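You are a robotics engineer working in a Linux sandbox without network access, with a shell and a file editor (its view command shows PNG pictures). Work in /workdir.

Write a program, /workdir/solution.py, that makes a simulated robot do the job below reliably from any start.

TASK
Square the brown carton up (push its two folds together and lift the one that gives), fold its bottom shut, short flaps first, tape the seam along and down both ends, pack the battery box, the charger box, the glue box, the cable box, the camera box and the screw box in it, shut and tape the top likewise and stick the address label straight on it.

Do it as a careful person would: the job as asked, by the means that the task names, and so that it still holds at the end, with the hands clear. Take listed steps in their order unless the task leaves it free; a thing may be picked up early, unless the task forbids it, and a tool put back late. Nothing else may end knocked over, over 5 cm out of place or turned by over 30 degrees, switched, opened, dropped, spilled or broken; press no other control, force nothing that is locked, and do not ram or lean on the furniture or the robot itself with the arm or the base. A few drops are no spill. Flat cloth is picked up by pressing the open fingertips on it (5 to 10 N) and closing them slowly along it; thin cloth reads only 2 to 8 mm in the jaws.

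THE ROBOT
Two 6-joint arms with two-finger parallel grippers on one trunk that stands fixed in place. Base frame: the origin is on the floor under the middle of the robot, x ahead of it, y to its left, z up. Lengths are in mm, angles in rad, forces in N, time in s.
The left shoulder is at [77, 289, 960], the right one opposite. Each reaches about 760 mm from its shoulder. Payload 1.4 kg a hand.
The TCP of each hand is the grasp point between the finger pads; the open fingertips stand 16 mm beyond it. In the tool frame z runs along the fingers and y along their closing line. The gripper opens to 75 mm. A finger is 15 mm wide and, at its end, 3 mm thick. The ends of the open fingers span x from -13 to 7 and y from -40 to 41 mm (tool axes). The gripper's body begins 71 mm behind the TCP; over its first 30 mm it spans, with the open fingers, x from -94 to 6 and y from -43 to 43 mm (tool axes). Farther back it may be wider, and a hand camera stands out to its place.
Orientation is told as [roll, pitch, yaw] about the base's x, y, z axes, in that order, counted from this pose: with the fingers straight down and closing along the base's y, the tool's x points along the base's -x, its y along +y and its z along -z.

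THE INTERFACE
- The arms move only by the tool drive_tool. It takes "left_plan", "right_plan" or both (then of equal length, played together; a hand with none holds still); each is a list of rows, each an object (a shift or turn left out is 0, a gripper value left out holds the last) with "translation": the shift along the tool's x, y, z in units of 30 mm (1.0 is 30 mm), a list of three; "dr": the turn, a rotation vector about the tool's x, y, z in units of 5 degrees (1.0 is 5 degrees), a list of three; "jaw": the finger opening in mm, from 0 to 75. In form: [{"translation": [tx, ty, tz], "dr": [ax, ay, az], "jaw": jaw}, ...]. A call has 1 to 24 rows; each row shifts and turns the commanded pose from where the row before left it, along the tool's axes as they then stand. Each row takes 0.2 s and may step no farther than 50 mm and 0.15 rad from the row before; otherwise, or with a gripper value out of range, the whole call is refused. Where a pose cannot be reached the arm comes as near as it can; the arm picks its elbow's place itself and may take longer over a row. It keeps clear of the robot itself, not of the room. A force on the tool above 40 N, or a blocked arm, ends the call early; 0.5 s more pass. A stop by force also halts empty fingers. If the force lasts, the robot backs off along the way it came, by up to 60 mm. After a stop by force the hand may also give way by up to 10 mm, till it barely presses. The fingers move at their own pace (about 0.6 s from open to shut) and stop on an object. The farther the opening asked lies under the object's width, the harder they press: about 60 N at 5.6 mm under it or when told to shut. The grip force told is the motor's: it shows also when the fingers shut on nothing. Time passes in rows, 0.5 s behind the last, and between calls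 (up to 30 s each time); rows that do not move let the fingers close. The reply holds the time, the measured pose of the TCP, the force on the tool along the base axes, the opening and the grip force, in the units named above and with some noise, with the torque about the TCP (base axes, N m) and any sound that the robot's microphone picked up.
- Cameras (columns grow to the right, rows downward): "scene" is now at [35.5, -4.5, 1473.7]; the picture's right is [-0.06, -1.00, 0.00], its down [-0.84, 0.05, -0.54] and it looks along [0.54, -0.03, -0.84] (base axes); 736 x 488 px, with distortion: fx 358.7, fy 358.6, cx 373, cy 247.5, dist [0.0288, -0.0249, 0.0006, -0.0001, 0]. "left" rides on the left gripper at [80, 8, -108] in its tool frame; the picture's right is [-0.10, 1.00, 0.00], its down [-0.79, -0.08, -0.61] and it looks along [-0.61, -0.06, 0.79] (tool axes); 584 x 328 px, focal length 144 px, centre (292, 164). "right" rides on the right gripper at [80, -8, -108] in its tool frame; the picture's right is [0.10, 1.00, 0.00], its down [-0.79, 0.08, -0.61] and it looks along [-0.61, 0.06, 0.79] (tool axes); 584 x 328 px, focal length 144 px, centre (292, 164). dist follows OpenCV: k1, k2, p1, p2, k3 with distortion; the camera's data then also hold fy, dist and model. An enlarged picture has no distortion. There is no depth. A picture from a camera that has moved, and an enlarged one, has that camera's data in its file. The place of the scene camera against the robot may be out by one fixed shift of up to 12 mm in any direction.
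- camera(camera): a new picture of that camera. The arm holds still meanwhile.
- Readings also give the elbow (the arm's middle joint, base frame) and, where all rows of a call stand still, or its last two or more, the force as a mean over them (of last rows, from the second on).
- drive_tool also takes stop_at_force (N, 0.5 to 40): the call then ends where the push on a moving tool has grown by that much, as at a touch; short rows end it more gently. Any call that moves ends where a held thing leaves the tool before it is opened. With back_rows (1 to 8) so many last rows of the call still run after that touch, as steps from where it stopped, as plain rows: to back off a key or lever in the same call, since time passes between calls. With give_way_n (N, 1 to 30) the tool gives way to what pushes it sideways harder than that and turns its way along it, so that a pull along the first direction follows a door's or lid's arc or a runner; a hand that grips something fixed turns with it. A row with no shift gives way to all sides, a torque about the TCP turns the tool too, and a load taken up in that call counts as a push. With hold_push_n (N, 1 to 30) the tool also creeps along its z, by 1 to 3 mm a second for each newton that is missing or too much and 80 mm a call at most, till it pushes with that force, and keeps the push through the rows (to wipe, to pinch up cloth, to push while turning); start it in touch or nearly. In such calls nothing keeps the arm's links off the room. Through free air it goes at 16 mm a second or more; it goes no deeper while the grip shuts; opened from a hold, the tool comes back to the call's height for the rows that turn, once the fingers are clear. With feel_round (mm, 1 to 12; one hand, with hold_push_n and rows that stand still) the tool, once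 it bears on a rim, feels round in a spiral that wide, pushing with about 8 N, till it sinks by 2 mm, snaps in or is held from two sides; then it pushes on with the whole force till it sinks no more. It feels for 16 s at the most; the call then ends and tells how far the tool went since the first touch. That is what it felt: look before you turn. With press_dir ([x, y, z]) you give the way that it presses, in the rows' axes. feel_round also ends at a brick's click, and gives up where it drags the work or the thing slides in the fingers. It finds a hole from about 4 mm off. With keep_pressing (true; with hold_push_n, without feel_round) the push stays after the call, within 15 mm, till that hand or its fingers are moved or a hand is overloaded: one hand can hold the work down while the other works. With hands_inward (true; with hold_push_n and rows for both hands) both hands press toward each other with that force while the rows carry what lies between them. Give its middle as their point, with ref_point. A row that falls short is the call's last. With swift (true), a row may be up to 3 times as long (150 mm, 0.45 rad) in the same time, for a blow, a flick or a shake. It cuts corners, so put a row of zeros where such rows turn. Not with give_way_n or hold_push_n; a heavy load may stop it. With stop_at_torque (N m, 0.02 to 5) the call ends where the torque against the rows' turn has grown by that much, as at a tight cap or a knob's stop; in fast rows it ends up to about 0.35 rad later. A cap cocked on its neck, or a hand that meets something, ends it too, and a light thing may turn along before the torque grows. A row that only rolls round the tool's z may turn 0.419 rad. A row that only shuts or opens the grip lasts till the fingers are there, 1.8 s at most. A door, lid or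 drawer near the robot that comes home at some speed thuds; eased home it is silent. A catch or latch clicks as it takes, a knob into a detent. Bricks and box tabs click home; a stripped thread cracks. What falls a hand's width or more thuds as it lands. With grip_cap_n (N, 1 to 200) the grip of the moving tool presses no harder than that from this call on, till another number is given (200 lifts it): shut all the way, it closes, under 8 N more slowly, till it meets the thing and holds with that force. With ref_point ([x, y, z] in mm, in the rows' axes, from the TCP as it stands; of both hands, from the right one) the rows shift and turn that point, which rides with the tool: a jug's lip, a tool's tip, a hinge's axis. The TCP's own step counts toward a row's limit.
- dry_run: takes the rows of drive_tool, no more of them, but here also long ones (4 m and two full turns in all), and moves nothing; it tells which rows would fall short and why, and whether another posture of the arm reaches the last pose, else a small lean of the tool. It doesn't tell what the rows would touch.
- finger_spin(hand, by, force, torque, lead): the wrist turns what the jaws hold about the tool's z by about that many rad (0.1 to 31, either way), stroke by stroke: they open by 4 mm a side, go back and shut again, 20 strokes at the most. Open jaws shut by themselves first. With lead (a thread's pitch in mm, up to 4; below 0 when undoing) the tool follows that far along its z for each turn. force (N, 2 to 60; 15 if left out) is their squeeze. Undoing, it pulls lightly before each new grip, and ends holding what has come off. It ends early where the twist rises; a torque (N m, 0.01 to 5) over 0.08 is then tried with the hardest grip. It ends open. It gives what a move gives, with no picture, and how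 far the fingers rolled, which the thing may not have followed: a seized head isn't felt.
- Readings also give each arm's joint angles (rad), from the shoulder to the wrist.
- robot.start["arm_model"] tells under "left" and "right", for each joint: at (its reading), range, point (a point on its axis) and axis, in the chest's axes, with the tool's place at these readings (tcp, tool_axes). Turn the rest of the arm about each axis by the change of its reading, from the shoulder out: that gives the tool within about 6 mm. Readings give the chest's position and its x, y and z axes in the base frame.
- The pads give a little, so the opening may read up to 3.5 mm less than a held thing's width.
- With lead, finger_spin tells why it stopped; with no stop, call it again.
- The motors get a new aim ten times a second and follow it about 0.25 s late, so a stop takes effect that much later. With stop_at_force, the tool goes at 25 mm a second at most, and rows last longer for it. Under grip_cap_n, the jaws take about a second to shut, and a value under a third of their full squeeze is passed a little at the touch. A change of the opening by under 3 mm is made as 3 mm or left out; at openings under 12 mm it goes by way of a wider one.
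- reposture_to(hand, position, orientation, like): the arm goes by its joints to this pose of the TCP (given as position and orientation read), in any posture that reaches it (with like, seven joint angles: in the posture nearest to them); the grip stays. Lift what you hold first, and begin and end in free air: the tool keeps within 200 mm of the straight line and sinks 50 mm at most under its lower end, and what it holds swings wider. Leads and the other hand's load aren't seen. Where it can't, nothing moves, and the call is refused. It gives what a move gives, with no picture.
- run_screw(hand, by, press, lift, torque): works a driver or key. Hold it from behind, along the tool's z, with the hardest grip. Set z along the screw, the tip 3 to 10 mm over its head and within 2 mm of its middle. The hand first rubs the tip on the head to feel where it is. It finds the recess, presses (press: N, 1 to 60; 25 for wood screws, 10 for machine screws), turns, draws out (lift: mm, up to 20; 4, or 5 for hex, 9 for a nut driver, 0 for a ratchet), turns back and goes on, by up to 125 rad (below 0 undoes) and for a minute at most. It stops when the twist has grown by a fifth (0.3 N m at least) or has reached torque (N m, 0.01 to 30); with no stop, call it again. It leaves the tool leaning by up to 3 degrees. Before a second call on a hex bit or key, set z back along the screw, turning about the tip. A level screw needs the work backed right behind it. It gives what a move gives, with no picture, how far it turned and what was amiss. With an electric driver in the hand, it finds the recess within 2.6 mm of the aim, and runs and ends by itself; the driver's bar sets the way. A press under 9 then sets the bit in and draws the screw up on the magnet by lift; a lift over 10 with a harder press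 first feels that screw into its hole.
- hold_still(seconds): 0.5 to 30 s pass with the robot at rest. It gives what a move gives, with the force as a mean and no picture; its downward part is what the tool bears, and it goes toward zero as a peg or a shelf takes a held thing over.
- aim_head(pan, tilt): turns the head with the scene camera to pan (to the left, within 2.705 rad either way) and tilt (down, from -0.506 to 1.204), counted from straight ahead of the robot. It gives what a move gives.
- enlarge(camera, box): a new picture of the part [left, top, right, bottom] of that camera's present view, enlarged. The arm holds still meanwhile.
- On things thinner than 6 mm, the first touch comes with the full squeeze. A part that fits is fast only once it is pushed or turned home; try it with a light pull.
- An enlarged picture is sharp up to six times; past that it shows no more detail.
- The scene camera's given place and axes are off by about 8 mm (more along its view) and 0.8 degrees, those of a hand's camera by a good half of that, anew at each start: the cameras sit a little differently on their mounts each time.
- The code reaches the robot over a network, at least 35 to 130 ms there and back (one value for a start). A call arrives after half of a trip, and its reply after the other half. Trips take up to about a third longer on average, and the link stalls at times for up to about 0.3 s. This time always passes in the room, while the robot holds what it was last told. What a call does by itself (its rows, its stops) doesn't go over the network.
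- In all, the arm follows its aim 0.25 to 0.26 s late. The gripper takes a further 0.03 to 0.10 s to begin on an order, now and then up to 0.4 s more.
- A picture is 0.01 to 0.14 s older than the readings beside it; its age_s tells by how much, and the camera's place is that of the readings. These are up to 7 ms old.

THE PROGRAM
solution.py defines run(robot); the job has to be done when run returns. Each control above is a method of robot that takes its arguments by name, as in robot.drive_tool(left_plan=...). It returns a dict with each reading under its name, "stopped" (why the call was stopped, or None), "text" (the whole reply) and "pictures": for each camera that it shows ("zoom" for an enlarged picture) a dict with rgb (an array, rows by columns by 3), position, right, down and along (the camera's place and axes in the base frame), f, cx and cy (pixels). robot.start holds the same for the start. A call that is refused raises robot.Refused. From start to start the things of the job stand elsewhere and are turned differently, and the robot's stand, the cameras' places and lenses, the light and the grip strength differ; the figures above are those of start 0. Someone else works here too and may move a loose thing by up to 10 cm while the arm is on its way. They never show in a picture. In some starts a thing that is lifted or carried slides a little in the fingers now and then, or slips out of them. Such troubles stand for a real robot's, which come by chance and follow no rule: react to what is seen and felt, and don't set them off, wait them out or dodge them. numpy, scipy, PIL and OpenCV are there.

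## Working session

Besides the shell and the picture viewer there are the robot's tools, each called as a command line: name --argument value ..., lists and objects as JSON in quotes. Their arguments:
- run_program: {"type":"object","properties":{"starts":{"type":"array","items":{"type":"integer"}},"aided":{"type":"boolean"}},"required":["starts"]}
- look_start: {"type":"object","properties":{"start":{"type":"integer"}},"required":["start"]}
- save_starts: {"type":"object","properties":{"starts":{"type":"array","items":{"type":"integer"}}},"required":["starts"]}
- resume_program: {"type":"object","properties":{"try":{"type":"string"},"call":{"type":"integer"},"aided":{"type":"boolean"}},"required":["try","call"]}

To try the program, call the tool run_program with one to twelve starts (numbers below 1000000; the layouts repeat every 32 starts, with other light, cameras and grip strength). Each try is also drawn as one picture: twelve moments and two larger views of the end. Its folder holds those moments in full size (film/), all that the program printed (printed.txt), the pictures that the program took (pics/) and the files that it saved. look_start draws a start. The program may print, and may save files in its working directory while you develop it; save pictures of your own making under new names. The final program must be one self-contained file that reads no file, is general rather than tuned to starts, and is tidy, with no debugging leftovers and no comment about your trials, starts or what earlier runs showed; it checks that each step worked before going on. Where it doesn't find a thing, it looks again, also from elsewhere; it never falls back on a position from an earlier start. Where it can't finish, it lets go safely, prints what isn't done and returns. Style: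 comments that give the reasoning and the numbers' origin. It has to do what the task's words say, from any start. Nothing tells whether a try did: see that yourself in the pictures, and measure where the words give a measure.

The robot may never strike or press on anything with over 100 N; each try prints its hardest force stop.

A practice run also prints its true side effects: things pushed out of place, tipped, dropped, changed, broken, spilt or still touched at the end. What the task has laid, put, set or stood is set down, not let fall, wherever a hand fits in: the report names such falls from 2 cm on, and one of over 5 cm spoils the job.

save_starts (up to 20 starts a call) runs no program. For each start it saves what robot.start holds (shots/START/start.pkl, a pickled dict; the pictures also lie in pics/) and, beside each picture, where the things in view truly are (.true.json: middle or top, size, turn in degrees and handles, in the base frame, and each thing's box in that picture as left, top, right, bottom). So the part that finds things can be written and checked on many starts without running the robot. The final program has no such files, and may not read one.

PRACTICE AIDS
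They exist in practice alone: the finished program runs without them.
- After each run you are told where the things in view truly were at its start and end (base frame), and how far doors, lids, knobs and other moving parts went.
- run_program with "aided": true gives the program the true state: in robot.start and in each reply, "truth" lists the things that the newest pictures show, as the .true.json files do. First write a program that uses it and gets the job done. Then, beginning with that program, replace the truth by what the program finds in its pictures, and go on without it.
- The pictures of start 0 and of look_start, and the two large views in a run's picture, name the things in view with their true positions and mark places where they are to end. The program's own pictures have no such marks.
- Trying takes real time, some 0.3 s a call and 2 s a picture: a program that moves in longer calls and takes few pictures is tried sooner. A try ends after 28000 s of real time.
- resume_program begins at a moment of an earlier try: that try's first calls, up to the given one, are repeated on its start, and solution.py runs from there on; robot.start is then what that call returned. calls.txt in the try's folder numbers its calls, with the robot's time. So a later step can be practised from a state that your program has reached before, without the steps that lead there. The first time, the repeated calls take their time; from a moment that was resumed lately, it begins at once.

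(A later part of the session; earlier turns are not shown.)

```bash
cd /workdir; sed -n 1,204p src/job.py
```

```text
# ---------------------------------------------------------------- the job

class Job:
    def __init__(self, robot):
        self.robot, self.arms = robot, Arms(robot)
        self.scene = Scene(robot, self.arms)
        self.world, self.plan = self.scene.world, None
        self.held, self.packed, self.gun_home, self.tape_laid = {}, set(), None, False

    @property
    def carton(self):
        return self.world["carton"]

    @property
    def tipped(self):
        return round(self.carton[TIPPED])

    def supposing(self, entries, values):
        """The carton's state with these entries changed."""
        state = self.carton.copy()
        state[entries] = values
        return state

    def expect(self, entries, values):
        """Note what a move should have done to the carton, so that the next look seeks it there."""
        self.world["carton"] = self.supposing(entries, values)

    def flaps(self, short):
        """The entries of the state for the short or the long flaps that are uppermost."""
        return np.array([0, 2]) + (4 if self.tipped == 1 else 8) + (0 if short else 1)

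    def shut(self, short):
        """Flaps that are known to be shut for good have exactly 90 degrees."""
        return np.all(self.carton[self.flaps(short)] == 90)

    def check_carton(self, *others):
        """Look at the carton with the arms out of the way; one that holds the gun is aside already."""
        self.scene.rest(*(hand for hand in HANDS if hand == "left" or hand not in self.held))
        if not others and self.tipped in TOP and self.shut(short=True) and not self.shut(short=False):
            others = [self.supposing(self.flaps(short=False), angles) for angles in itertools.product((53, 25, 0), repeat=2)]
        self.scene.see_carton(*others)

    def confirm_carton(self):
        """Someone may have moved it while the hands were on their way."""
        before = self.carton
        if not self.scene.locate("carton", [self.scene.look_closer("carton")], (8, 8, 3), play=15) or distance(before, self.carton) > 12:
            raise Failed("the carton is not where it was")
        self.world["carton"] = before

    # ---- taking and putting

    def holds(self, hand):
        """Whether the hand still has its load; a lost one is forgotten."""
        if hand in self.held and self.held[hand][0] != "label" and self.arms.width(hand) < 10:
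            print(f"the {self.held[hand][0]} has slipped out")
            self.forget(hand)
        return hand in self.held

    def forget(self, hand):
        arm = self.arms.arm[hand]
        arm.load, arm.point, arm.carried = (0.0, np.zeros(3)), TIP, EMPTY
        self.held.pop(hand, None)

    def note_grip(self, hand, name, grasp):
        arm, held = self.arms.arm[hand], inverse(grasp)
        self.held[hand] = name, grasp
        self.scene.on_table.discard(name)
        arm.carried = balls_of(name, held)
        if name == "gun":
            arm.load = GUN_WEIGHT, held[0] + held[1] @ GUN_BALANCE

    def best_grasp(self, name, grasps):
        blocks = self.scene.blocks(name)
        return best_of(grasps, lambda grasp: self.plan.grasp_room(name, self.world[name], grasp, blocks))

    def still_there(self, hand, name):
        """Whether the hand sees the thing under it; if not, someone has moved it and it is sought anew."""
        if self.scene.locate_under(hand, name):
            return True
        self.scene.rest(hand)
        self.scene.find(name)
        return False

    def take(self, name, grasp):
        """Pick a thing up. False if it has been moved, so that the grasp must be chosen anew."""
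        arms, scene, hand = self.arms, self.scene, hand_for(name)
        planned, width = compose(frame_of(name, self.world[name]), grasp), width_in(name, grasp)
        jaw = best_of((width + 24, width + 14), lambda jaw: 2 * scene.room(hand, planned, scene.blocks(name), jaw=jaw))[0]
        scene.go(hand, shifted(planned, 55 * Z), jaw=min(jaw, 75))
        if not self.still_there(hand, name):
            return False
        pose = compose(frame_of(name, self.world[name]), grasp)
        if np.any(np.array(apart(pose, planned)) > (12, 8)):
            return False
        arms.line(hand, shifted(pose, 28 * Z), step=15)
        arms.settle(hand, tries=3)
        arms.line(hand, pose, step=8)
        arms.settle(hand, within=3, tries=1)
        # The fingers centre the thing between them; any other miss stays in the grasp.
        miss = pose[1].T @ (arms.pose(hand)[0] - pose[0]) * (1, 0, 1)
        arms.grip(hand, 0, grip_cap_n=200 if name == "gun" else 40)
        if not 10 < arms.grip(hand, 0) < width + 8:
            arms.grip(hand, min(jaw, 75))
            arms.shift(hand, 55 * Z, step=15)
            self.plan.missed.append(pose)
            raise Failed(f"the fingers did not close on the {name}")
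        self.note_grip(hand, name, squared(shifted(grasp, grasp[1] @ miss)))
        arms.shift(hand, 55 * Z, step=12)
        return self.holds(hand)

    def set_down(self, hand, pose, opening):
        """From just above to 2 mm lower than the pose, so that the load stands before the fingers open."""
        self.arms.line(hand, shifted(pose, -2 * Z), step=4)
        if not self.holds(hand):
            raise Failed("the load was lost on the way")
        self.forget(hand)
        self.arms.grip(hand, min(self.arms.width(hand) + opening, 75), grip_cap_n=200)

    def put(self, hand, place):
        name, grasp = self.held[hand]
        pose = compose(frame_of(name, place), grasp)
        self.scene.go(hand, shifted(pose, 55 * Z))
        self.arms.line(hand, shifted(pose, 14 * Z), step=12)
        self.arms.settle(hand, within=2.5, tries=2)
        self.set_down(hand, pose, 16)
        self.world[name] = np.array(place[:3])
        self.scene.on_table.add(name)
        self.arms.shift(hand, 55 * Z, step=15)
        self.scene.locate_under(hand, name)

    def refind(self, name):
        """Seek a thing that is neither in a hand nor known to be on the table."""
        if name not in self.scene.on_table and not self.holds(hand_for(name)):
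            self.scene.rest()
            self.scene.find(name)

    def draw_near(self, name, end, lean):
        """A fingertip presses on the box with 3 N and takes it along."""
        arms, scene, start = self.arms, self.scene, self.world[name]
        scene.go("left", drawing_pose(name, start, lean, 35), jaw=0)
        if not self.still_there("left", name) or distance(start, self.world[name]) > 30:
            return
        start = self.world[name]
        arms.line("left", drawing_pose(name, start, lean, 12), step=12)
        arms.settle("left", within=2, tries=3)
        arms.line("left", drawing_pose(name, start, lean), push=-3 * Z, step=4)
        arms.line("left", drawing_pose(name, end, lean), step=8)
        arms.shift("left", 35 * Z, push=0 * Z, step=9)
        self.world[name] = vec(*arms.spot("left")[:2], start[2])
        self.still_there("left", name)

    def park(self, name):
        """Move a box or the gun out of the way of the work, if possible to where it can be taken upright."""
        hand = hand_for(name)
        for _ in range(6):
            self.refind(name)
            if self.holds(hand):
                return self.put(hand, self.plan.parking(*self.held[hand])[0])
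            # It does no harm if the hand brushes the flat carton.
            grasps, blocks = grasps_for(name), self.scene.blocks(name, *["carton"] * int(self.carton[WALLS] < 10))
            marks = [min(self.plan.grasp_room(name, self.world[name], grasp, blocks), 0.6) - 0.3 * (abs(skew_of(grasp)) > 10) for grasp in grasps]
            if name in BOXES and max(marks) < 0.35:
                end, lean, mark = self.plan.drawing(name)
                if mark > max(*marks, -0.5):
                    self.draw_near(name, end, lean)
                    continue
            likely = [grasps[k] for k in np.argsort(np.negative(marks), kind="stable")[:4] if marks[k] > max(max(marks) - 0.25, -0.6)]
            if not likely:
                raise Failed(f"the {name} lies out of reach")
            self.take(name, best_of(likely, lambda grasp: 0.4 + self.plan.parking(name, squared(grasp))[1])[0])
        raise Failed(f"the {name} could not be picked up")

    def fetch(self, name):
        """Take a box or the gun with the upright grasp that its use needs."""
        for _ in range(5):
            self.refind(name)
            if self.holds(hand_for(name)):
                return
            grasp, mark = self.best_grasp(name, grasps_for(name, upright=True))
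            if mark < 0.1:
                self.park(name)
            else:
                self.take(name, grasp)
        raise Failed(f"the {name} could not be picked up")

    # ---- getting ready

    def look_round(self):
        self.arms.start_afresh()
        self.scene.survey()
        self.plan, self.gun_home = Plan(self.scene), self.world["gun"].copy()

    def make_room(self):
        """Things in the way go first, the leftmost before the others; then the boxes that cannot be taken upright."""
        for name, _ in list(self.held.values()):
            self.park(name)
        for limit, names in ((0, ("gun", *BOXES)), (0.6, BOXES)):
            for name in sorted(names, key=lambda name: -self.world[name][1]):
                self.refind(name)
                if self.plan.out_of_the_way(name, self.world[name]) < limit:
                    self.park(name)
```

```bash
cd /workdir; sed -n 1,176p runs/102_start0/log.txt | grep -v '^\[.*\]   *drive\|look ' | cut -c1-190 | head -120
```

```text
[  0    0] > look_round
[  3    6]  m16 l:[151 541 983] lag[0 2 1] P[0 0 0] w0 
[  4    9]  m16 r:[ 147 -542  986] lag[ 4 -1 -2] P[0 0 0] w0 
[  6   10]  FIT gun 0.99 [6] [ 538.2 -531.3    2.4] | true None
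[  6   10]  FIT carton 1.00 [6] [ 499.5 -146.5  -12.2    2.     0.     0.     0.     0.     0.     0.     0.     0.     0. ] | true inside [457.0, -125.0, 828.0] -102.0 bb=0 
[  6   10]  FIT label 1.00 [6] [669.1  44.9  11.4 815. ] | true [674.0, 63.0, 815.0] -78.0 tilt 0 @6
[  6   10]  FIT battery 0.98 [6] [346.4   6.3 -77.1] | true [346.0, 21.0, 749.0] -77.0 tilt 0 @6
[  6   10]  FIT charger 1.00 [6] [383.8 113.2 -23.6] | true [384.0, 131.0, 757.0] -24.0 tilt 0 @6
[  6   10]  FIT glue 1.00 [6] [623.6 203.9   5.8] | true [626.0, 223.0, 753.0] -175.0 tilt 0 @6
[  6   10]  FIT cable 0.91 [6] [575.5  39.5  69.2] | true [577.0, 56.0, 752.0] -111.0 tilt 0 @6
[  6   10]  FIT camera 1.00 [6] [453.1 239.7  20.1] | true [453.0, 259.0, 751.0] 21.0 tilt 0 @6
[  6   10]  FIT screw 1.00 [6] [489.5  48.5  23.3] | true [490.0, 66.0, 750.0] -156.0 tilt 0 @6
[  9   18]  m12 l:[329 253 899] lag[1 7 1] P[0 0 0] w0 
[ 11   20]  m9 l:[399 129 879] lag[1 1 1] P[0 0 0] w0 
[ 13   25]  m21 l:[401  58 900] lag[-1  2  0] P[0 0 0] w0 
[ 15   28]  m11 l:[430 -20 899] lag[0 0 1] P[0 0 0] w0 
[ 17   30]  m9 l:[348 119 900] lag[2 1 0] P[0 0 0] w0 
[ 19   35]  m18 l:[449  60 926] lag[1 0 4] P[0 0 0] w0 
[ 21   40]  m21 l:[281 120 899] lag[-1  0  1] P[0 0 0] w0 
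[ 23   42]  m10 l:[399  80 899] lag[1 0 1] P[0 0 0] w0 
[ 25   47]  m18 l:[150 542 984] lag[2 0 0] P[0 0 0] w0 
[ 25   47]  FIT 0.71 cpu 1.0 {'left': array([ -0.1,   0.4,   0.9,   1.5,  -1.4,  -0.6,  11.8, -11.6,   1.3]), 'left camera': array([-3.2,  1.5, -0.5,  0.3, -0.2, -0.1])}
[ 26   51]  m12 r:[ 331 -342  900] lag[-1  2  0] P[0 0 0] w0 
[ 28   53]  m9 r:[ 398 -210  879] lag[2 0 1] P[0 0 0] w0 
[ 30   58]  m21 r:[ 399 -139  899] lag[ 1 -1  1] P[0 0 0] w0 
[ 32   61]  m11 r:[430 -60 899] lag[0 0 1] P[0 0 0] w0 
[ 34   64]  m11 r:[ 352 -200  899] lag[-2  0  1] P[0 0 0] w0 
[ 36   68]  m17 r:[ 449 -139  928] lag[ 1 -1  2] P[0 0 0] w0 
[ 38   74]  m22 r:[ 279 -201  899] lag[1 1 1] P[0 0 0] w0 
[ 40   76]  m10 r:[ 400 -160  899] lag[0 0 1] P[0 0 0] w0 
[ 42   80]  m14 r:[ 151 -542  984] lag[ 0 -1  0] P[0 0 0] w0 
[ 42   80]  FIT 0.79 cpu 0.9 {'right': array([-0.5,  0.2,  0.7, -2.8,  0.8, -1.8, -5.7, -6.8, -0.2]), 'right camera': array([ 5.2,  3.6, -6. , -0.6,  0.5, -0.1])}
[ 42   80]  FIT 0.83 cpu 2.3 {'scene': array([ -2.1,  -4.5, -15.4,  -0.4,  -0.5,  -0.1]), 'left': array([-0.1,  0.3,  0.4,  2.1, -1.4, -0.3, 10.1,  0.7,  0.4]), 'right': array([-0.1,  0.2,  
[ 42   80]  FIT gun 0.97 [7] [ 539.2 -526.8    3.4] | true [543.0, -523.0, 769.0] 4.0 tilt 0 @27
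[ 42   80]  FIT label 1.00 [8] [672.5  57.3  11.8 815. ] | true [674.0, 63.0, 815.0] -78.0 tilt 0 @42
[ 42   80] PLAN [400. -35.   0.] [ 430. -105.   44.] [400. -35.   0.] [ 470. -180.  -16.] table [ 291. -907.  911.  425.] board [ 765.  -256.    -4.1]
[ 42   80] carton [ 499.  -138.2  -11.7] inside [457.0, -125.0, 828.0] -102.0 bb=0 
[ 42   80] gun [ 539.2 -526.8    3.4] [543.0, -523.0, 769.0] 4.0 tilt 0 @27
[ 42   80] label [672.5  57.3  11.8] [674.0, 63.0, 815.0] -78.0 tilt 0 @42
[ 42   80] battery [344.4  16.4 -76.8] [346.0, 21.0, 749.0] -77.0 tilt 0 @42
[ 42   80] charger [383.1 126.9 -23.9] [384.0, 131.0, 757.0] -24.0 tilt 0 @42
[ 42   80] glue [625.  219.4   5.1] [626.0, 223.0, 753.0] -175.0 tilt 0 @42
[ 42   80] cable [575.6  51.8  68.8] [577.0, 56.0, 752.0] -111.0 tilt 0 @42
[ 42   80] camera [451.6 255.9  20.3] [453.0, 259.0, 751.0] 21.0 tilt 0 @42
[ 42   80] screw [489.2  60.6  24.3] [490.0, 66.0, 750.0] -156.0 tilt 0 @42
[ 42   80] ===== make room
[ 42   80] > make_room
[ 42   80]  > park charger
[ 42   80]   > take charger
[ 43   88]    m17 l:[385 125 816] lag[-2  2 -2] P[0 0 0] w70 
[ 44   88]    FIT charger 1.00 [44] [383.2 127.6 -23.8] | true [384.0, 131.0, 757.0] -24.0 tilt 0 @44
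[ 45   89]    m2 l:[382 127 787] lag[1 1 0] P[0 0 0] w70 
[ 46   90]    m1 l:[382 128 786] lag[ 2 -1  1] P[0 0 0] w70 
[ 47   91]    m1 l:[384 127 787] lag[-1  1  0] P[0 0 0] w70 
[ 48   92]    m4 l:[384 127 760] lag[ 0  1 -1] P[0 0 0] w70 
[ 49   94]    m1 l:[383 128 758] lag[0 0 1] P[0 0 0] w46 
[ 50   95]    m1 l:[383 127 758] lag[1 0 1] P[0 0 0] w46 
[ 51   96]    m5 l:[382 128 813] lag[1 0 1] P[0 0 0] w46 
[ 51   96]   > put left [326. 380. -90.]
[ 52  100]    m16 l:[324 377 813] lag[2 2 2] P[0 0 0] w46 
[ 53  102]    m4 l:[323 378 772] lag[3 1 2] P[0 0 0] w46 
[ 54  102]    m1 l:[322 379 771] lag[4 1 2] P[0 0 0] w46 
[ 55  103]    m1 l:[326 381 774] lag[ 0 -1  0] P[0 0 0] w46 
[ 56  104]    m4 l:[328 380 760] lag[-2 -1 -3] P[0 0 0] w46 
[ 57  106]    m1 l:[328 381 760] lag[-2 -1 -3] P[0 0 0] w62 
[ 58  107]    m4 l:[328 380 813] lag[-2 -1 -1] P[0 0 0] w62 
[ 59  107]    FIT charger 1.00 [59] [329.  379.3 -90.3] | true [331.0, 383.0, 757.0] -90.0 tilt 0 @59
[ 59  107]  > park screw
[ 59  107]   > take screw
[ 60  111]    m17 l:[491  62 799] lag[-1 -2  1] P[0 0 0] w62 
[ 61  111]    FIT screw 1.00 [61] [489.5  60.1  23.7] | true [490.0, 66.0, 750.0] -156.0 tilt 0 @61
[ 62  112]    m2 l:[488  62 769] lag[ 1 -2  4] P[0 0 0] w62 
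[ 63  113]    m1 l:[488  60 772] lag[2 0 1] P[0 0 0] w62 
[ 64  114]    m1 l:[491  61 772] lag[-1 -1  1] P[0 0 0] w62 
[ 65  115]    m1 l:[489  59 772] lag[0 1 1] P[0 0 0] w62 
[ 66  116]    m4 l:[490  57 749] lag[-1  3 -4] P[0 0 0] w62 
[ 67  117]    m1 l:[488  60 744] lag[2 0 1] P[0 0 0] w62 
[ 68  119]    m1 l:[487  60 742] lag[2 0 3] P[0 0 0] w37 
[ 69  119]    m1 l:[487  60 742] lag[2 0 3] P[0 0 0] w37 
[ 70  121]    m5 l:[488  60 798] lag[1 0 2] P[0 0 0] w37 
[ 70  121]   > put left [401. 380. -90.]
[ 71  126]    m24 l:[419 360 800] lag[-18  22  -2] P[0 0 0] w37 
[ 72  128]    m3 l:[399 381 797] lag[2 1 1] P[0 0 0] w37 
[ 73  129]    m4 l:[398 381 757] lag[3 1 1] P[0 0 0] w37 
[ 74  130]    m1 l:[401 382 757] lag[ 0 -1  0] P[0 0 0] w37 
[ 75  131]    m4 l:[401 383 741] lag[ 0 -1  1] P[0 0 0] w37 
[ 76  132]    m1 l:[401 382 741] lag[ 0 -1  1] P[0 0 0] w53 
[ 77  134]    m4 l:[400 382 796] lag[1 0 1] P[0 0 0] w53 
[ 78  134]    FIT screw 1.00 [78] [401.9 380.  -89.8] | true [403.0, 384.0, 750.0] 90.0 tilt 0 @78
[ 78  134]  > park cable
[ 78  134]   > draw_near cable [535.6 121.1  68.8] 20
[ 79  138]    m14 l:[573  48 798] lag[2 4 1] P[0 0 0] w0 
[ 80  138]    FIT cable 1.00 [80] [577.6  49.3  70.7] | true [577.0, 56.0, 752.0] -111.0 tilt 0 @80
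[ 81  139]    m2 l:[575  48 773] lag[2 1 3] P[0 0 0] w0 
[ 82  140]    m1 l:[576  51 773] lag[ 2 -1  3] P[0 0 0] w0 
[ 83  140]    m1 l:[579  49 778] lag[-1  0 -2] P[0 0 0] w0 
[ 84  141]    m1 l:[581  48 781] lag[-4  1 -5] P[0 0 0] w0 
[ 85  142]    m3 l:[575  52 763] lag[ 3 -3  1] P[ 0  0 -3] w0 
[ 86  145]    m11 l:[537 118 764] lag[-2  3  0] P[ 0  0 -3] w0 
[ 87  147]    m4 l:[534 123 797] lag[ 1 -2  2] P[0 0 0] w0 
[ 88  147]    FIT cable 0.90 [88] [538.4 119.   74.6] | true [538.0, 123.0, 752.0] -106.0 tilt 0 @88
[ 88  147]   > take cable
[ 89  152]    m24 l:[539 118 804] lag[0 1 0] P[0 0 0] w68 
[ 90  152]    FIT cable 1.00 [90] [538.1 120.3  74.1] | true [538.0, 123.0, 752.0] -106.0 tilt 0 @90
[ 91  154]    m2 l:[538 120 776] lag[0 0 1] P[0 0 0] w68 
[ 92  155]    m4 l:[538 120 748] lag[0 0 1] P[0 0 0] w68 
[ 93  156]    m1 l:[537 121 743] lag[ 1 -1  6] P[0 0 0] w43 
[ 94  157]    m1 l:[537 121 743] lag[ 1 -1  6] P[0 0 0] w43 
[ 95  159]    m5 l:[536 121 800] lag[ 2 -1  4] P[0 0 0] w43 
[ 95  159]   > put left [341. 290.   0.]
[ 96  163]    m18 l:[341 289 802] lag[0 1 1] P[0 0 0] w43 
[ 97  164]    m4 l:[340 289 762] lag[1 1 0] P[0 0 0] w43 
[ 98  166]    m4 l:[339 289 745] lag[3 1 2] P[0 0 0] w43 
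[ 99  167]    m1 l:[338 289 744] lag[3 1 2] P[0 0 0] w58 
[100  168]    m4 l:[340 290 800] lag[1 0 1] P[0 0 0] w58 
[101  168]    FIT cable 1.00 [101] [338.  289.    0.1] | true [340.0, 293.0, 752.0] -180.0 tilt 0 @101
[101  168]  > park battery
[101  168]   > take battery
[102  171]    m11 l:[341  14 799] lag[4 2 1] P[0 0 0] w75 
[103  171]    FIT battery 1.00 [103] [344.5  15.9 -77.2] | true [346.0, 21.0, 749.0] -77.0 tilt 0 @103
```

```bash
cd /workdir; sed -n 120,176p runs/102_start0/log.txt | grep -v '  m[0-9]* ' | cut -c1-170; sed -n 488,522p runs/102_start0/log.txt | cut -c1-170
```

```text
[103  171]    FIT battery 1.00 [103] [344.5  15.9 -77.2] | true [346.0, 21.0, 749.0] -77.0 tilt 0 @103
[110  179]   > put left [476. 365. -90.]
[118  190]    FIT battery 0.58 [118] [476.7 358.2 -89.7] | true [479.0, 377.0, 764.0] -88.0 tilt 17 @118
[118  190]  > park gun
[118  190]   > take gun
[120  194]    FIT gun 0.90 [120] [ 540.9 -530.5    3.6] | true [543.0, -523.0, 769.0] 4.0 tilt 0 @120
[129  203]   > put right [ 471. -617.   20.]
[137  213]    FIT gun 0.77 [137] [ 471.2 -614.4   19.6] | true [472.0, -607.0, 769.0] 19.0 tilt 0 @137
[137  213]  > park glue
[137  213]   > take glue
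[139  216]    FIT glue 1.00 [139] [626.2 216.3   5.3] | true [626.0, 223.0, 753.0] -175.0 tilt 0 @139
[144  223]   > put left [356. 215.   0.]
[150  232]    FIT glue 1.00 [150] [355.5 214.   -0.1] | true [357.0, 219.0, 753.0] -180.0 tilt 0 @150
[150  232] ===== square the carton up
[408  743] ===== pack the battery box
[408  743] > pack battery
[409  743]  FIT carton 1.00 [409] [399.  -32.   -3.   87.5  90.   90.   90.   90.    1.6   0.   -0.3   1.    3. ] | true inside [400.0, -24.0, 921.0] -89.0 
[409  743]  > take battery
[410  748]   m21 l:[476 337 800] lag[1 3 2] P[0 0 0] w75 
[411  748]   FIT battery 0.47 [411] [476.4 354.7 -90.5] | true [479.0, 377.0, 764.0] -88.0 tilt 17 @411
[411  748]   FIT battery 0.36 [411] [466.4 367.7 -85.2] | true [479.0, 377.0, 764.0] -88.0 tilt 17 @411
[411  748]   FIT battery 0.47 [411] [477.7 355.1 -93.5] | true [479.0, 377.0, 764.0] -88.0 tilt 17 @411
[411  748]   FIT battery 0.35 [411] [469.1 354.8 -77.6] | true [479.0, 377.0, 764.0] -88.0 tilt 17 @411
[411  748]   FIT battery 0.26 [411] [480.  372.  -98.6] | true [479.0, 377.0, 764.0] -88.0 tilt 17 @411
[411  748]   FIT battery 0.25 [411] [467.9 347.6 -62.8] | true [479.0, 377.0, 764.0] -88.0 tilt 17 @411
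[411  748]   FIT battery 0.22 [411] [ 485.1  347.4 -114.5] | true [479.0, 377.0, 764.0] -88.0 tilt 17 @411
[411  748]   FIT battery 0.22 [411] [476. 357. -50.] | true [479.0, 377.0, 764.0] -88.0 tilt 17 @411
[411  748]   FIT battery 0.21 [411] [ 479.6  352.8 -129.6] | true [479.0, 377.0, 764.0] -88.0 tilt 17 @411
[412  753]   m22 l:[149 539 985] lag[ 3  4 -1] P[0 0 0] w0 
[415  754]   FIT battery 0.35 [415] [487.5 376.7 -79.2] | true [479.0, 377.0, 764.0] -88.0 tilt 17 @415
[418  756]   FIT battery 0.33 [418] [487.6 379.3 -72.1] | true [479.0, 377.0, 764.0] -88.0 tilt 17 @418
[421  758]   FIT battery 0.31 [421] [488.2 377.7 -79.9] | true [479.0, 377.0, 764.0] -88.0 tilt 17 @421
[423  760]   EXC take Failed('the battery is not in sight')
[423  760]  EXC pack Failed('the battery is not in sight')
[423  760] > back_off
[424  761]  m3 l:[145 536 986] lag[ 3  3 -1] P[0 0 0] w0 r:[ 147 -546  987] lag[ 2  1 -1] P[0 0 0] w0 
[425  763]  m4 l:[ 147  537 1025] lag[2 2 0] P[0 0 0] w0 
[426  764]  m1 r:[ 147 -546  987] lag[ 2  1 -1] P[0 0 0] w0 
[426  764] > pack battery
[427  765]  m2 l:[149 541 985] lag[ 3  1 -1] P[0 0 0] w0 
[428  765]  FIT carton 1.00 [428] [399.1 -31.9  -3.   87.5  90.   90.   90.   90.    1.6   0.   -0.3   1.1   3. ] | true inside [400.0, -24.0, 921.0] -89.0 
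[429  770]  m24 l:[434  21 971] lag[-36 -65   0] P[0 0 0] w0 
[430  771]  m2 l:[395 -46 968] lag[3 2 3] P[0 0 0] w0 
[432  777]  m24 l:[194 538 983] lag[-43   4   1] P[0 0 0] w0 
[433  778]  m2 l:[150 540 984] lag[2 3 0] P[0 0 0] w0 
[436  779]  FIT battery 0.33 [436] [488.8 381.1 -72.4] | true [479.0, 377.0, 764.0] -88.0 tilt 17 @436
[439  781]  FIT battery 0.40 [439] [488.  378.9 -73.4] | true [479.0, 377.0, 764.0] -88.0 tilt 17 @439
[442  783]  FIT battery 0.35 [442] [488.2 377.7 -80.2] | true [479.0, 377.0, 764.0] -88.0 tilt 17 @442
[444  785]  EXC pack Failed('the battery is not in sight')
```

```bash
cd /workdir; sed -n 1,134p src/scene.py; cat src/find.py
```

```text
# ---------------------------------------------------------------- what is where

# Here the arms are out of the scene camera's way.
REST = both(lambda hand: (vec(150, 540 * SIDE[hand], 1000), leaning(60 * SIDE[hand], 0, 0)))
# Pan and tilt of the head: the first shows the whole table, the others are for a second look.
HEAD = ((-0.15, 1.0), (0.2, 1.0), (-0.5, 0.95))
# Fingertip places and leanings from which the left hand looks at the table (mirrored for the right one).
# They turn every joint far enough to tell its zero from the others'.
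SURVEY = (((330, 260, 900), (-20, 0, 0, 0)), ((400, 130, 880), (-30, 5, 0, -70)), ((400, 60, 900), (-35, 10, 0, 70)),
          ((430, -20, 900), (-45, 25, 25, 0)), ((350, 120, 900), (-30, 10, -35, 20)), ((450, 60, 930), (-40, 65, 0, 90)),
          ((280, 120, 900), (-45, -12, 0, -30)), ((400, 80, 900), (0, 20, -42, 0)))
# A thing counts as seen when this share of its outline lies on edges of the right colour.
SEEN = 0.5


class Scene:
    """What is known about the things on the table, and moves that keep clear of them."""

    def __init__(self, robot, arms):
        self.robot, self.arms, self.grey = robot, arms, {}
        self.world = {key: np.zeros(len(spread)) for key, spread in ERRORS.items()}
        self.world.update({name: np.zeros(3) for name in ("gun", *BOXES)}, slip=np.zeros(6),
                          label=vec(0, 0, 0, LABEL_HEIGHT), carton=vec(0, 0, 0, 2, *[0] * 9))
        self.on_table, self.feeder, self.overview = set(), None, None

    def look(self, camera, box=None):
        if box is None:
            picture = self.robot.camera(camera=camera)["pictures"][camera]
        else:
            picture = self.robot.enlarge(camera=camera, box=box)["pictures"]["zoom"]
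        view = View(picture, camera, self.arms.reply)
        # The cameras keep their exposure, so the table's grey is measured once.
        if camera not in self.grey:
            self.grey[camera] = view.table_grey(self.world)
        view.balance(self.grey[camera])
        if camera == "scene":
            view.hide(np.vstack([arm_balls(hand, self.arms.pose(hand), self.arms.width(hand)) for hand in HANDS]), self.world)
        return view

    def look_closer(self, *names):
        """An enlarged scene picture of these things, with 20 px to spare around them."""
        self.overview.q = both(lambda hand: read_joints(self.arms.reply, hand))
        corners = np.vstack([points for name in names for _, points in self.overview.shape(name, self.world)])
        pixels, size = self.overview.pixels(corners, self.world), vec(*self.overview.light.shape[::-1])
        half = size / 2 * np.clip(((np.ptp(pixels, axis=0) + 40) / size).max(), 0.2, 1)
        middle = np.clip((pixels.min(0) + pixels.max(0)) / 2, half, size - half)
        return self.look("scene", [int(edge) for edge in (*(middle - half), *(middle + half))])

    def aim(self, pan, tilt):
        self.robot.aim_head(pan=pan, tilt=tilt)
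        self.overview = self.look("scene")

    def locate(self, name, views, spread=(15, 15, 8), play=25, least=SEEN):
        """Correct a thing's state from these views. False, with the state as it was, if it is not there."""
        before = self.world[name]
        if fit(self.world, views, [name], {name: spread}, (play, 10, 4)) > least:
            return True
        self.world[name] = before
        return False

    def locate_under(self, hand, name):
        """The same with the camera of the hand above it. Seen from afar and partly hidden, its turn may be well off;
        the gun's about its roll."""
        view, before, pivot = self.look(hand), self.world[name], ROLL * (name == "gun")
        for turned in (0, 10, -10, 20, -20, 30, -30, 40, -40):
            self.world[name] = vec(*(local(before, *pivot) - turn(Z, before[2] + turned) @ pivot)[:2], before[2] + turned)
            if self.locate(name, [view], play=15):
                return True
        self.world[name] = before
        return False

    def seek(self, name, fresh=True):
        """Seek a flat thing on the whole table, if need be with the head turned elsewhere."""
        for aim in HEAD:
            fresh = fresh or aim != HEAD[0]
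            if fresh:
                self.aim(*aim)
            place, score = search(self.overview, self.world, name, (self.on_table | {"board"}) - {name})
            self.world[name] = np.r_[place, self.world[name][3:]]
            found = score > 0.3 and self.locate(name, [self.look_closer(name) if fresh else self.overview], (25, 25, 12), 40)
            if found:
                break
        if aim != HEAD[0]:
            self.aim(*HEAD[0])
        self.on_table = self.on_table | {name} if found else self.on_table - {name}
        return found

    def find(self, name, fresh=True):
        if not self.seek(name, fresh):
            raise Failed(f"the {name} is not in sight")

    def turn_right_way_round(self, view):
        """The flat carton's upper layer has a dark slot 170 mm from its left fold and 240 from its right one."""
        state = self.world["carton"]

        def darkness(y):
            line = [[local(state, x, y + across, TABLE + 13) for across in range(-9, 10)] for x in (-120, -100, -80, 80, 100, 120)]
            return -np.nanmean(np.min(lookup(view.light, view.pixels(np.array(line), self.world)), axis=1))

        if darkness(-HALF_LONG) > darkness(HALF_LONG - 2 * HALF_WIDE):
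            self.world["carton"] = np.r_[local(state, 0, -2 * HALF_WIDE, 0)[:2], wrap(state[2] + 180), state[3:]]

    def survey(self):
        """Find everything, then let both hands look at it: one fit of all the pictures gives the things' places
        together with the errors of the cameras and the arms."""
        world, marks = self.world, ["carton", *BOXES]
        self.rest()
        self.aim(*HEAD[0])
        world["table"] = find_table(self.overview, world)
        world["board"] = find_board(self.overview, world)
        for name in ("gun", "carton", "label", *BOXES):
            self.find(name, fresh=False)
        self.feeder = world["label"][:3]
        views = [self.look_closer("carton", "gun"), self.look_closer("label", *BOXES)]
        self.turn_right_way_round(views[0])
        for hand in HANDS:
            own, mirror = [], vec(SIDE[hand], 1, SIDE[hand], SIDE[hand])
            for (x, y, z), lean in SURVEY:
                self.go(hand, tip_at(vec(x, y if hand == "left" else -y - 80, z), leaning(*mirror * lean)))
                own.append(self.look(hand))
            self.rest(hand)
            fit(world, own, marks + ["fingers"], {key: ERRORS[key] for key in (hand, hand + " camera")}, (40, 20, 10))
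            views += own
        if fit(world, views, marks + ["fingers"], {**ERRORS, **dict.fromkeys(marks, (30, 30, 10))}, (8, 5, 3)) < 0.6:
            raise Failed("the cameras do not agree on where the things are")
        for hand in HANDS:
            self.arms.arm[hand].calibrate(world[hand])
        world["table"], world["board"] = find_table(self.overview, world), find_board(self.overview, world)
        if not (self.locate("gun", views[:1]) and self.locate("label", views[1:2])):
            raise Failed("the tape gun or the label is not where it was first seen")
        self.feeder = world["label"][:3]



# ---------------------------------------------------------------- finding things that may be anywhere

CELL = 3.0
# The table is 700 deep; its last part lies in the wall's shadow and holds nothing.
TABLE_USED = 620.0
GRID = np.stack(np.meshgrid(np.arange(120, 1100, CELL), np.arange(-1000, 650, CELL), 0.0, indexing="ij"), -1)[:, :, 0]


def from_above(view, world, image, height):
    """The image as it would look from straight above, if all in it lay at this height."""
    return np.nan_to_num(lookup(image.astype(np.float32), view.pixels(GRID + height * Z, world)))


def over_table(world):
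    return np.all((GRID[..., :2] > world["table"][0]) & (GRID[..., :2] < world["table"][1]), axis=2)


def paint(canvas, corners, grow=0):
    """Fill the convex hull of corners (column, row), grown by so many cells."""
    hull = cv2.convexHull(np.round(corners).astype(np.int32))
    cv2.fillConvexPoly(canvas, hull, 1)
    if grow:
        cv2.polylines(canvas, [hull], True, 1, 2 * grow)


def patches(mask, least):
    """The cells of each patch of at least so many square mm, the largest first."""
    count, number, stats, _ = cv2.connectedComponentsWithStats(mask.astype(np.uint8))
    areas = stats[:, cv2.CC_STAT_AREA] * CELL ** 2
    return [GRID[number == k][:, :2] for k in sorted(range(1, count), key=lambda k: -areas[k]) if areas[k] > least]


def find_table(view, world):
    """Near right and far left corner. The table stands square to the robot and is bluer than floor and wall."""
    warmth = cv2.GaussianBlur(view.tint[..., 0] - view.tint[..., 1], (0, 0), 1)
    mask = from_above(view, world, (warmth < 0.045) & (view.light > 0.6), TABLE) > 0.5
    found = patches(cv2.morphologyEx(mask.astype(np.uint8), cv2.MORPH_OPEN, np.ones((11, 11))), 250 ** 2)
    if not found:
        raise Failed("the table is not in sight")
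    x, y = np.vstack(found).T
    near = np.percentile([x[y == line].min() for line in np.unique(y)], 30)
    spans = np.array([(y[x == line].min(), y[x == line].max()) for line in np.unique(x)])
    return np.array([(near, np.percentile(spans[:, 0], 30)), (near + TABLE_USED, np.percentile(spans[:, 1], 60))])


def find_board(view, world):
    """Middle (x, y) and yaw of the instruction board's foot: the longest side of the white patch that faces the robot."""
    white = over_table(world) & (from_above(view, world, view.likeliest("white"), TABLE) > 0.4)
    found = patches(cv2.morphologyEx(white.astype(np.uint8), cv2.MORPH_CLOSE, np.ones((4, 4))), 130 ** 2)
    if not found:
        raise Failed("the instruction board is not in sight")
    hull = cv2.approxPolyDP(cv2.convexHull(found[0].astype(np.float32)), 8, True)[:, 0].astype(float)
    a, b = max(zip(hull, np.roll(hull, -1, 0)), key=lambda side: side[0][1] - side[1][1])
    return vec(*(a + b) / 2, heading(a - b) - 90)


def search(view, world, name, known):
    """Slide and turn a thing's shape over the table to where its colours fill it and end at its outline; what
    the known things cover is left out. Gives that place and a score of at most 1."""
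    def shape(yaw):
        return shape_of(name, 0, 0, yaw, *world[name][3:])

    covered = np.zeros(view.light.shape, np.uint8)
    for _, points in sum((view.shape(other, world) for other in known), []):
        corners = view.pixels(points, world)
        if np.all(np.abs(corners) < 5000):
            paint(covered, corners, 1)
    parts = shape(0)
    maps = {material: from_above(view, world, view.likeliest(material) * (1 - covered), points[:, 2].mean()) for material, points in parts}
    half = int(max(np.linalg.norm(points[:, :2], axis=1).max() for _, points in parts) / CELL) + 6
    allowed, best = over_table(world), (None, -1.0)
    for yaw in range(-90, 270 if name == "gun" else 90, 5 if name == "carton" else 10):
        score = 0
        for material, image in maps.items():
            inner, outer = np.zeros((2, 2 * half + 1, 2 * half + 1), np.float32)
            for points in (points for kind, points in shape(yaw) if kind == material):
                paint(inner, points[:, 1::-1] / CELL + half)
                paint(outer, points[:, 1::-1] / CELL + half, 5)
            rim = outer - inner
            score = score + cv2.filter2D(image, -1, inner / inner.sum() - 0.8 * rim / rim.sum()) * allowed / len(maps)
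        if score.max() > best[1]:
            best = vec(*GRID[np.unravel_index(score.argmax(), score.shape)][:2], yaw), float(score.max())
    return best
```

```bash
cd /workdir; cat src/dbg.py | sed -n 1,110p; cat tmp/x_a.py
```

```text
# ======== development logging (never part of the final file)
import copy, pickle, time, traceback
np.set_printoptions(precision=1, suppress=True, linewidth=250)
LOGF = open('log.txt', 'w'); REC = {'views': {}, 'fits': [], 'states': []}; TRUTH = {}; NOW = {'n': 0, 't': 0, 'depth': 0}
def log(*a):
    print(f"[{NOW['n']:3d} {NOW['t']:4.0f}]" + ' ' * NOW['depth'], *a, file=LOGF, flush=True)
class Spy:
    def __init__(s, robot): s._r = robot; s.start = robot.start; s.Refused = robot.Refused
    def __getattr__(s, name):
        f = getattr(s._r, name)
        def g(**k):
            r = f(**k); NOW['n'] += 1; NOW['t'] = r.get('t', NOW['t'])
            for t in r.get('truth', []): TRUTH[t['name'].replace('brown carton ', '')] = dict(t, n=NOW['n'])
            return r
        return g
def true_of(name):
    if name == 'carton':
        s = ''
        if 'inside' in TRUTH: s += f"inside {TRUTH['inside'].get('top')} {TRUTH['inside'].get('yaw')} "
        for k, t in TRUTH.items():
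            if 'now' in t and t['n'] == NOW['n'] and k != 'back wall': s += ''.join(w[0] for w in k.replace(' flap', '').split()) + f"={t['now']:.0f} "
        return s
    t = TRUTH.get({'gun': 'red tape gun', 'slip': 'red tape gun', 'label': 'address label'}.get(name, name + ' box'))
    return t and f"{t.get('centre')} {t.get('yaw')} tilt {t.get('tilt')} @{t['n']}"
_look = Scene.look
def look(self, camera, box=None):
    v = _look(self, camera, box); v.n = NOW['n']
    REC['views'][v.n] = {k: x for k, x in vars(v).items() if k not in ('rgb', 'light', 'tint', 'matches')}; REC['grey'] = self.grey
    return v
Scene.look = look
_fit = fit
def fit(world, views, names, free, plays):
    before = copy.deepcopy(world); t0 = time.process_time(); share = _fit(world, views, names, free, plays)
    REC['fits'].append((NOW['n'], before, [v.n for v in views], names, free, plays, share, copy.deepcopy(world)))
    if names == ['carton'] and share < 0.8 and len(plays) > 3: pass
    elif len(names) == 1: log(f'FIT {names[0]} {share:.2f}', [v.n for v in views], world[names[0]], '| true', true_of(names[0]))
    else: log(f'FIT {share:.2f} cpu {time.process_time() - t0:.1f}', {k: world[k] for k in free if k in ERRORS})
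    return share
WATCH = []
def true_roller(arms):
    g = TRUTH['red tape gun']; p, R = arms.pose('right'); c = np.array(g['centre']); d = unit(c - g['handles'][0]); z = -R[:, 2]; z = unit(z - d * (z @ d))
    gx = from_rotvec(-z * math.atan2(18, 93.5)) @ d
    return c + 141.5 * gx - 50.5 * np.cross(z, gx), gx
def watch_carton(arms): return '| ' + true_of('carton')
def watch_roller(arms):
    t = TRUTH['inside']; K = turn(Z, wrap(t['yaw'], 180) + 90); p, gx = true_roller(arms); g = K.T @ gx
    return f"| roller {np.round(K.T @ (p - t['top'])).astype(int)} g{math.degrees(math.atan2(g[1], -g[2])):.0f} skew{math.degrees(g[0]):.0f} in {t['top']} {t['yaw']}"
def force_of(arms, h):
    a = arms.arm[h]; q = read_joints(arms.reply, h); c = joints_for(h, *a.sent)
    if c is None: return np.zeros(3)
    w = 1 / (stiction(q) * STIFFNESS); tau = (c - q - a.bend(q, 0 * Z)) * STIFFNESS
    return np.linalg.lstsq(a.lever(q, a.point) * w[:, None], tau * w, rcond=None)[0]
def lead_of(arms, h, sent):
    q = joints_for(h, *sent); d = apart(sent, read_pose(arms.reply, h))[0]
    j = 0 if q is None else np.abs(q - read_joints(arms.reply, h)).max()
    return f' LEAD{d:.0f}/{j:.2f}' if (d > 78 or j > 0.19) and np.any(arms.arm[h].push) else ''
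_send = Arms.send
def send(self, commands, jaw, options):
    try: _send(self, commands, jaw, options)
    finally:
        r = self.reply
        log(f'm{len(commands) - 1}', *(f"{h[0]}:{np.round(self.spot(h)).astype(int)} lag{np.round(self.lag(h)).astype(int)} P{np.round(self.arm[h].push).astype(int)} w{self.width(h):.0f}{lead_of(self, h, commands[-1][h])}" for h in commands[0]),
            r['stopped'] or '', *(v for k, v in r.items() if 'sound' in k or 'heard' in k or 'reach' in k), *(w(self) for w in WATCH))
Arms.send = send
def traced(name, f):
    def g(self, *a, **k):
        log('>', name, *(x for x in a if isinstance(x, (str, int)) or (isinstance(x, np.ndarray) and x.size < 5))); NOW['depth'] += 1
        try: return f(self, *a, **k)
        except Exception as e:
            log('EXC', name, repr(e)); raise
        finally: NOW['depth'] -= 1
    return g
for _n in ('look_round make_room take put park slide_flat hold_ledge square_once carry draw_near fold_short_flaps crease_long_flaps see_gun_in_hand shut_long_flaps lay_tape tape pack '
           'take_label stick_label return_gun back_off').split():
    if hasattr(Job, _n): setattr(Job, _n, traced(_n, getattr(Job, _n)))
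STOP_AFTER = None
_attempt = Job.attempt
def attempt(self, name, step):
    log('=====', name)
    REC['states'].append((NOW['n'], name, pickle.dumps((self.world, {h: vars(a) for h, a in self.arms.arm.items()}, self.scene.on_table, self.scene.feeder, self.scene.grey,
                                                        self.held, self.packed, self.gun_home, self.plan and {k: v for k, v in vars(self.plan).items() if k != 'scene'}))))
    try: ok = _attempt(self, name, step)
    except Exception:
        log(traceback.format_exc()); print(traceback.format_exc()[-700:]); ok = False
    if name == 'look round' and ok:
        REC['world'] = copy.deepcopy(self.world); p = self.plan
        log('PLAN', p.tipping, p.taping, p.packing, p.squaring, 'table', self.world['table'].ravel(), 'board', self.world['board'])
        for k in ('carton', 'gun', 'label', *BOXES): log(k, self.world[k][:3], true_of(k))
    pickle.dump(REC, open('rec.pkl', 'wb'))
    return ok and name != STOP_AFTER
Job.attempt = attempt
OLDS = None
_steps = Job.steps
def steps(self):
    s = _steps(self)
    if not OLDS: return s
    OLD = min(OLDS, key=lambda o: abs(o[0] - self.robot.start['t']))
    import base64
    world, arm, self.scene.on_table, self.scene.feeder, self.scene.grey, self.held, self.packed, self.gun_home, plan = pickle.loads(base64.b64decode(OLD[2]))
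    self.world.update(world); self.plan = Plan.__new__(Plan); vars(self.plan).update(plan, scene=self.scene)
    for h in HANDS:
        vars(self.arms.arm[h]).update(arm[h]); log(h, 'off', apart(self.arms.pose(h), self.arms.goal(h)))
    self.scene.aim(*HEAD[0])
    return s[[name for name, _ in s].index(OLD[1]):]
Job.steps = steps
_run = run
def run(robot):
    _run(Spy(robot))
_sg=Job.see_gun_in_hand
def see_gun_in_hand(self):
    r=_sg(self);self.scene.look('scene');WATCH[:]=[watch_roller];return r
Job.see_gun_in_hand=see_gun_in_hand
_put=Job.put
def put(self,*a):
    WATCH[:]=[];_put(self,*a)
Job.put=put
_tp=Scene.sees_tape
def sees_tape(self,top):
    r=_tp(self,top);log('TAPE',r);return r
Scene.sees_tape=sees_tape
_fs=Job.fold
def fold(self,*a):
    _fs(self,*a);log('FOLDED',true_of('carton'))
Job.fold=fold
```

```bash
cd /workdir; sed -n 134,258p src/scene.py
```

```text
    def fixtures(self):
        """The blocks that stay: the board, made thick, and the feeder with the label that juts from it."""
        if self.feeder is None:
            return []
        middle, K, half = cuboid(shape_of("board", *self.world["board"]), turn(Z, self.world["board"][2]) @ turn(Y, BOARD_LEAN))
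        return [(middle + 40 * K[:, 0], K, half + 40 * X), (local(self.feeder, 14, 0, TABLE + 38), turn(Z, self.feeder[2]), vec(72, 60, 38))]

    def block_of(self, name, state=None):
        state = self.world[name] if state is None else state
        if name in BOXES:
            return (*on_table(state, TABLE + BOXES[name][2] / 2), vec(*BOXES[name]) / 2)
        if name == "gun":
            return (*on_table(state, GUN_HEIGHT), vec(155, 64, 29))
        return cuboid(shape_of(name, *state), turn(Z, state[2]))

    def blocks(self, *but):
        return self.fixtures() + [self.block_of(name) for name in self.on_table - {"label", *but}]

    def room(self, hand, pose, blocks, push=(0, 0, 0), jaw=0.0, carried=None):
        """1 or more where a pose is well within reach and clear of the blocks, below 0 where it may touch one, below -1
        where it cannot be taken. The robot tests its stand against the command, which lies beyond the pose by the bend
        of the joints."""
        arm = self.arms.arm[hand]
        q = arm.joints(*pose)
        if slack(q) < 0:
            return slack(q) / 0.1 - 1
        q = q + arm.bend(q, vec(*push))
        return min(slack(q) / 0.1, gap_to_stand(hand, pose_for(hand, q)) / 10,
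                   gap(arm_balls(hand, pose, jaw, arm.carried if carried is None else carried), blocks) / 12)

    def go(self, hand, pose, jaw=None, but=()):
        """A free move: straight in the joints if that is clear, else raised, else drawn in toward the shoulder."""
        arms, arm = self.arms, self.arms.arm[hand]
        start, end, drawn_in = arm.q, arm.joints(*pose), arm.joints(*REST[hand])
        # In free air the hand need not be exact, so it may go a little beyond what the plans allow.
        if slack(end) < -0.08:
            raise Failed(f"the {hand} hand cannot reach {np.round(pose[0])}")
        other = HANDS[hand == "left"]
        other_arm = arm_balls(other, arms.goal(other), arms.width(other), arms.arm[other].carried)
        blocks, width = self.blocks(*but) + [TABLE_TOP], max(arms.width(hand), jaw or 0)
        pace = 0.6 if len(arm.carried) else 1.0

        def raised(q, by):
            return np.clip(q + vec(0, -by, 0, by, 0, 0), np.minimum(q, LOW + 0.05), np.maximum(q, HIGH - 0.05))

        def rating(route):
            path = [arm.goal] + arms.arc(hand, route, 0.6)
            gaps = np.array([min(gap(balls, blocks), gap_between(balls, other_arm) - 20, gap_to_stand(hand, step))
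                             for step in path for balls in [arm_balls(hand, step, width, arm.carried)]])
            # 20 mm are wanted, except near an end that has less itself.
            steps = np.arange(len(path))
            return 1.2 + (gaps - np.minimum(20, np.minimum(gaps[0] + 4 * steps, gaps[-1] + 4 * steps[::-1]))).min() / 10

        routes = [[start, end]] + [[start, raised(start, a), raised(end, b), end]
                                   for a, b in ((0, 0.15), (0.15, 0), (0.15, 0.15), (0, 0.3), (0.3, 0), (0.3, 0.3), (0.5, 0.5))]
        routes += [[start, raised(start, a), np.r_[start[0], drawn_in[1:]], np.r_[end[0], drawn_in[1:]], raised(end, a), end] for a in (0.2, 0.4)]
        route, mark = best_of(routes, rating)
        if mark < -1.5:
            raise Failed(f"the {hand} hand has no clear way to {np.round(pose[0])}")
        arm.trim[:] = 0
        arms.play({hand: arms.arc(hand, route, pace)}, jaw=None if jaw is None else {hand: jaw}, push={hand: np.zeros(3)})

    def rest(self, *hands):
        for hand in hands or HANDS:
            if apart(self.arms.goal(hand), REST[hand])[0] > 30 or self.arms.width(hand) > 5:
                self.go(hand, REST[hand], jaw=0)

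    def see_carton(self, *others):
        """Look at the standing carton, which may also be in one of the other given states. Unless nearly all of an
        outline fits, seek it at the middle of the brown patch too, turned either way; the best match counts."""
        state = self.world["carton"]
        # Only the uppermost flaps move, and these only till they are shut for good.
        uppermost = np.repeat([round(state[TIPPED]) == tipped for tipped in (1, 3)], 4)
        spread = (15, 15, 8, 6, *12 * (uppermost & (state[4:12] != 90)))

        def match(guesses, view, free, plays, enough):
            best = -1.0
            for guess in guesses:
                trial = {**self.world, "carton": guess}
                share = fit(trial, [view], ["carton"], {"carton": free}, plays)
                if share > best + 0.03:
                    best, found = share, trial["carton"]
                if best > enough:
                    break
            return found, best

        found, share = match((state, *others), self.look_closer("carton"), spread, (25, 10, 4), 0.96)
        if share > 0.85:
            self.world["carton"] = found
            return
        self.aim(*HEAD[0])
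        card = from_above(self.overview, self.world, self.overview.likeliest("card"), TABLE + 90)
        brown = patches(over_table(self.world) & (card > 0.5), 130 ** 2)
        guesses = [np.r_[brown[0].mean(0), guess[2] + turned, guess[3:]] for guess in (state, *others) for turned in range(-45, 46, 15) if brown]
        self.world["carton"] = match((state, *guesses), self.overview, (50, 50, 12, 25, *spread[4:]), (60, 25, 10, 4), 0.96)[0]
        if not self.locate("carton", [self.look_closer("carton")], spread, least=0.65):
            self.world["carton"] = state
            raise Failed("the carton is not in sight as it should be")

    def sees_inside(self, name):
        """Whether the left hand, over the open carton, sees that box's colour on 6 square cm of its inside."""
        view = self.look("left")
        spots = np.array([[local(self.world["carton"], a, b, TABLE + 30) for a in range(-80, 81, 3)] for b in range(-110, 111, 3)])
        like = lookup(view.likeliest(material_of(name)).astype(np.float32), view.pixels(spots, self.world))
        return np.sum(like > 0.4) * 3 ** 2 > 600

    def sees_tape(self, top):
        """Whether the card is redder in the middle than beside it, all along the seam and down both end walls. The
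        tape's ratio of red to green is 8 to 23 % above the card's, except where it glints: there it is brighter."""
        place, from_head = self.world["carton"], self.look_closer("carton")
        self.go("right", peering_pose(place, top))
        from_hand = self.look("right")
        self.rest("right")

        def colour(view, stations, *asides):
            points = np.array([[local(place, aside, *station) for aside in asides] for station in stations])
            return lookup(np.log(view.rgb + 1), view.pixels(points, self.world)).mean(1)

        def taped(view, stations, glint=math.inf):
            red, green, _ = (colour(view, stations, -11, -7, 7, 11) - colour(view, stations, -60, -45, 45, 60)).T
            return np.all((red - green > 0.04) | (red > glint))

        near, far = ([(end * (HALF_LONG + CARD), top - down) for down in (18, 32)] for end in (1, -1))
        return taped(from_head, [(along, top) for along in range(-100, 101, 25)], 0.12) and taped(from_head, near) and taped(from_hand, far)
```

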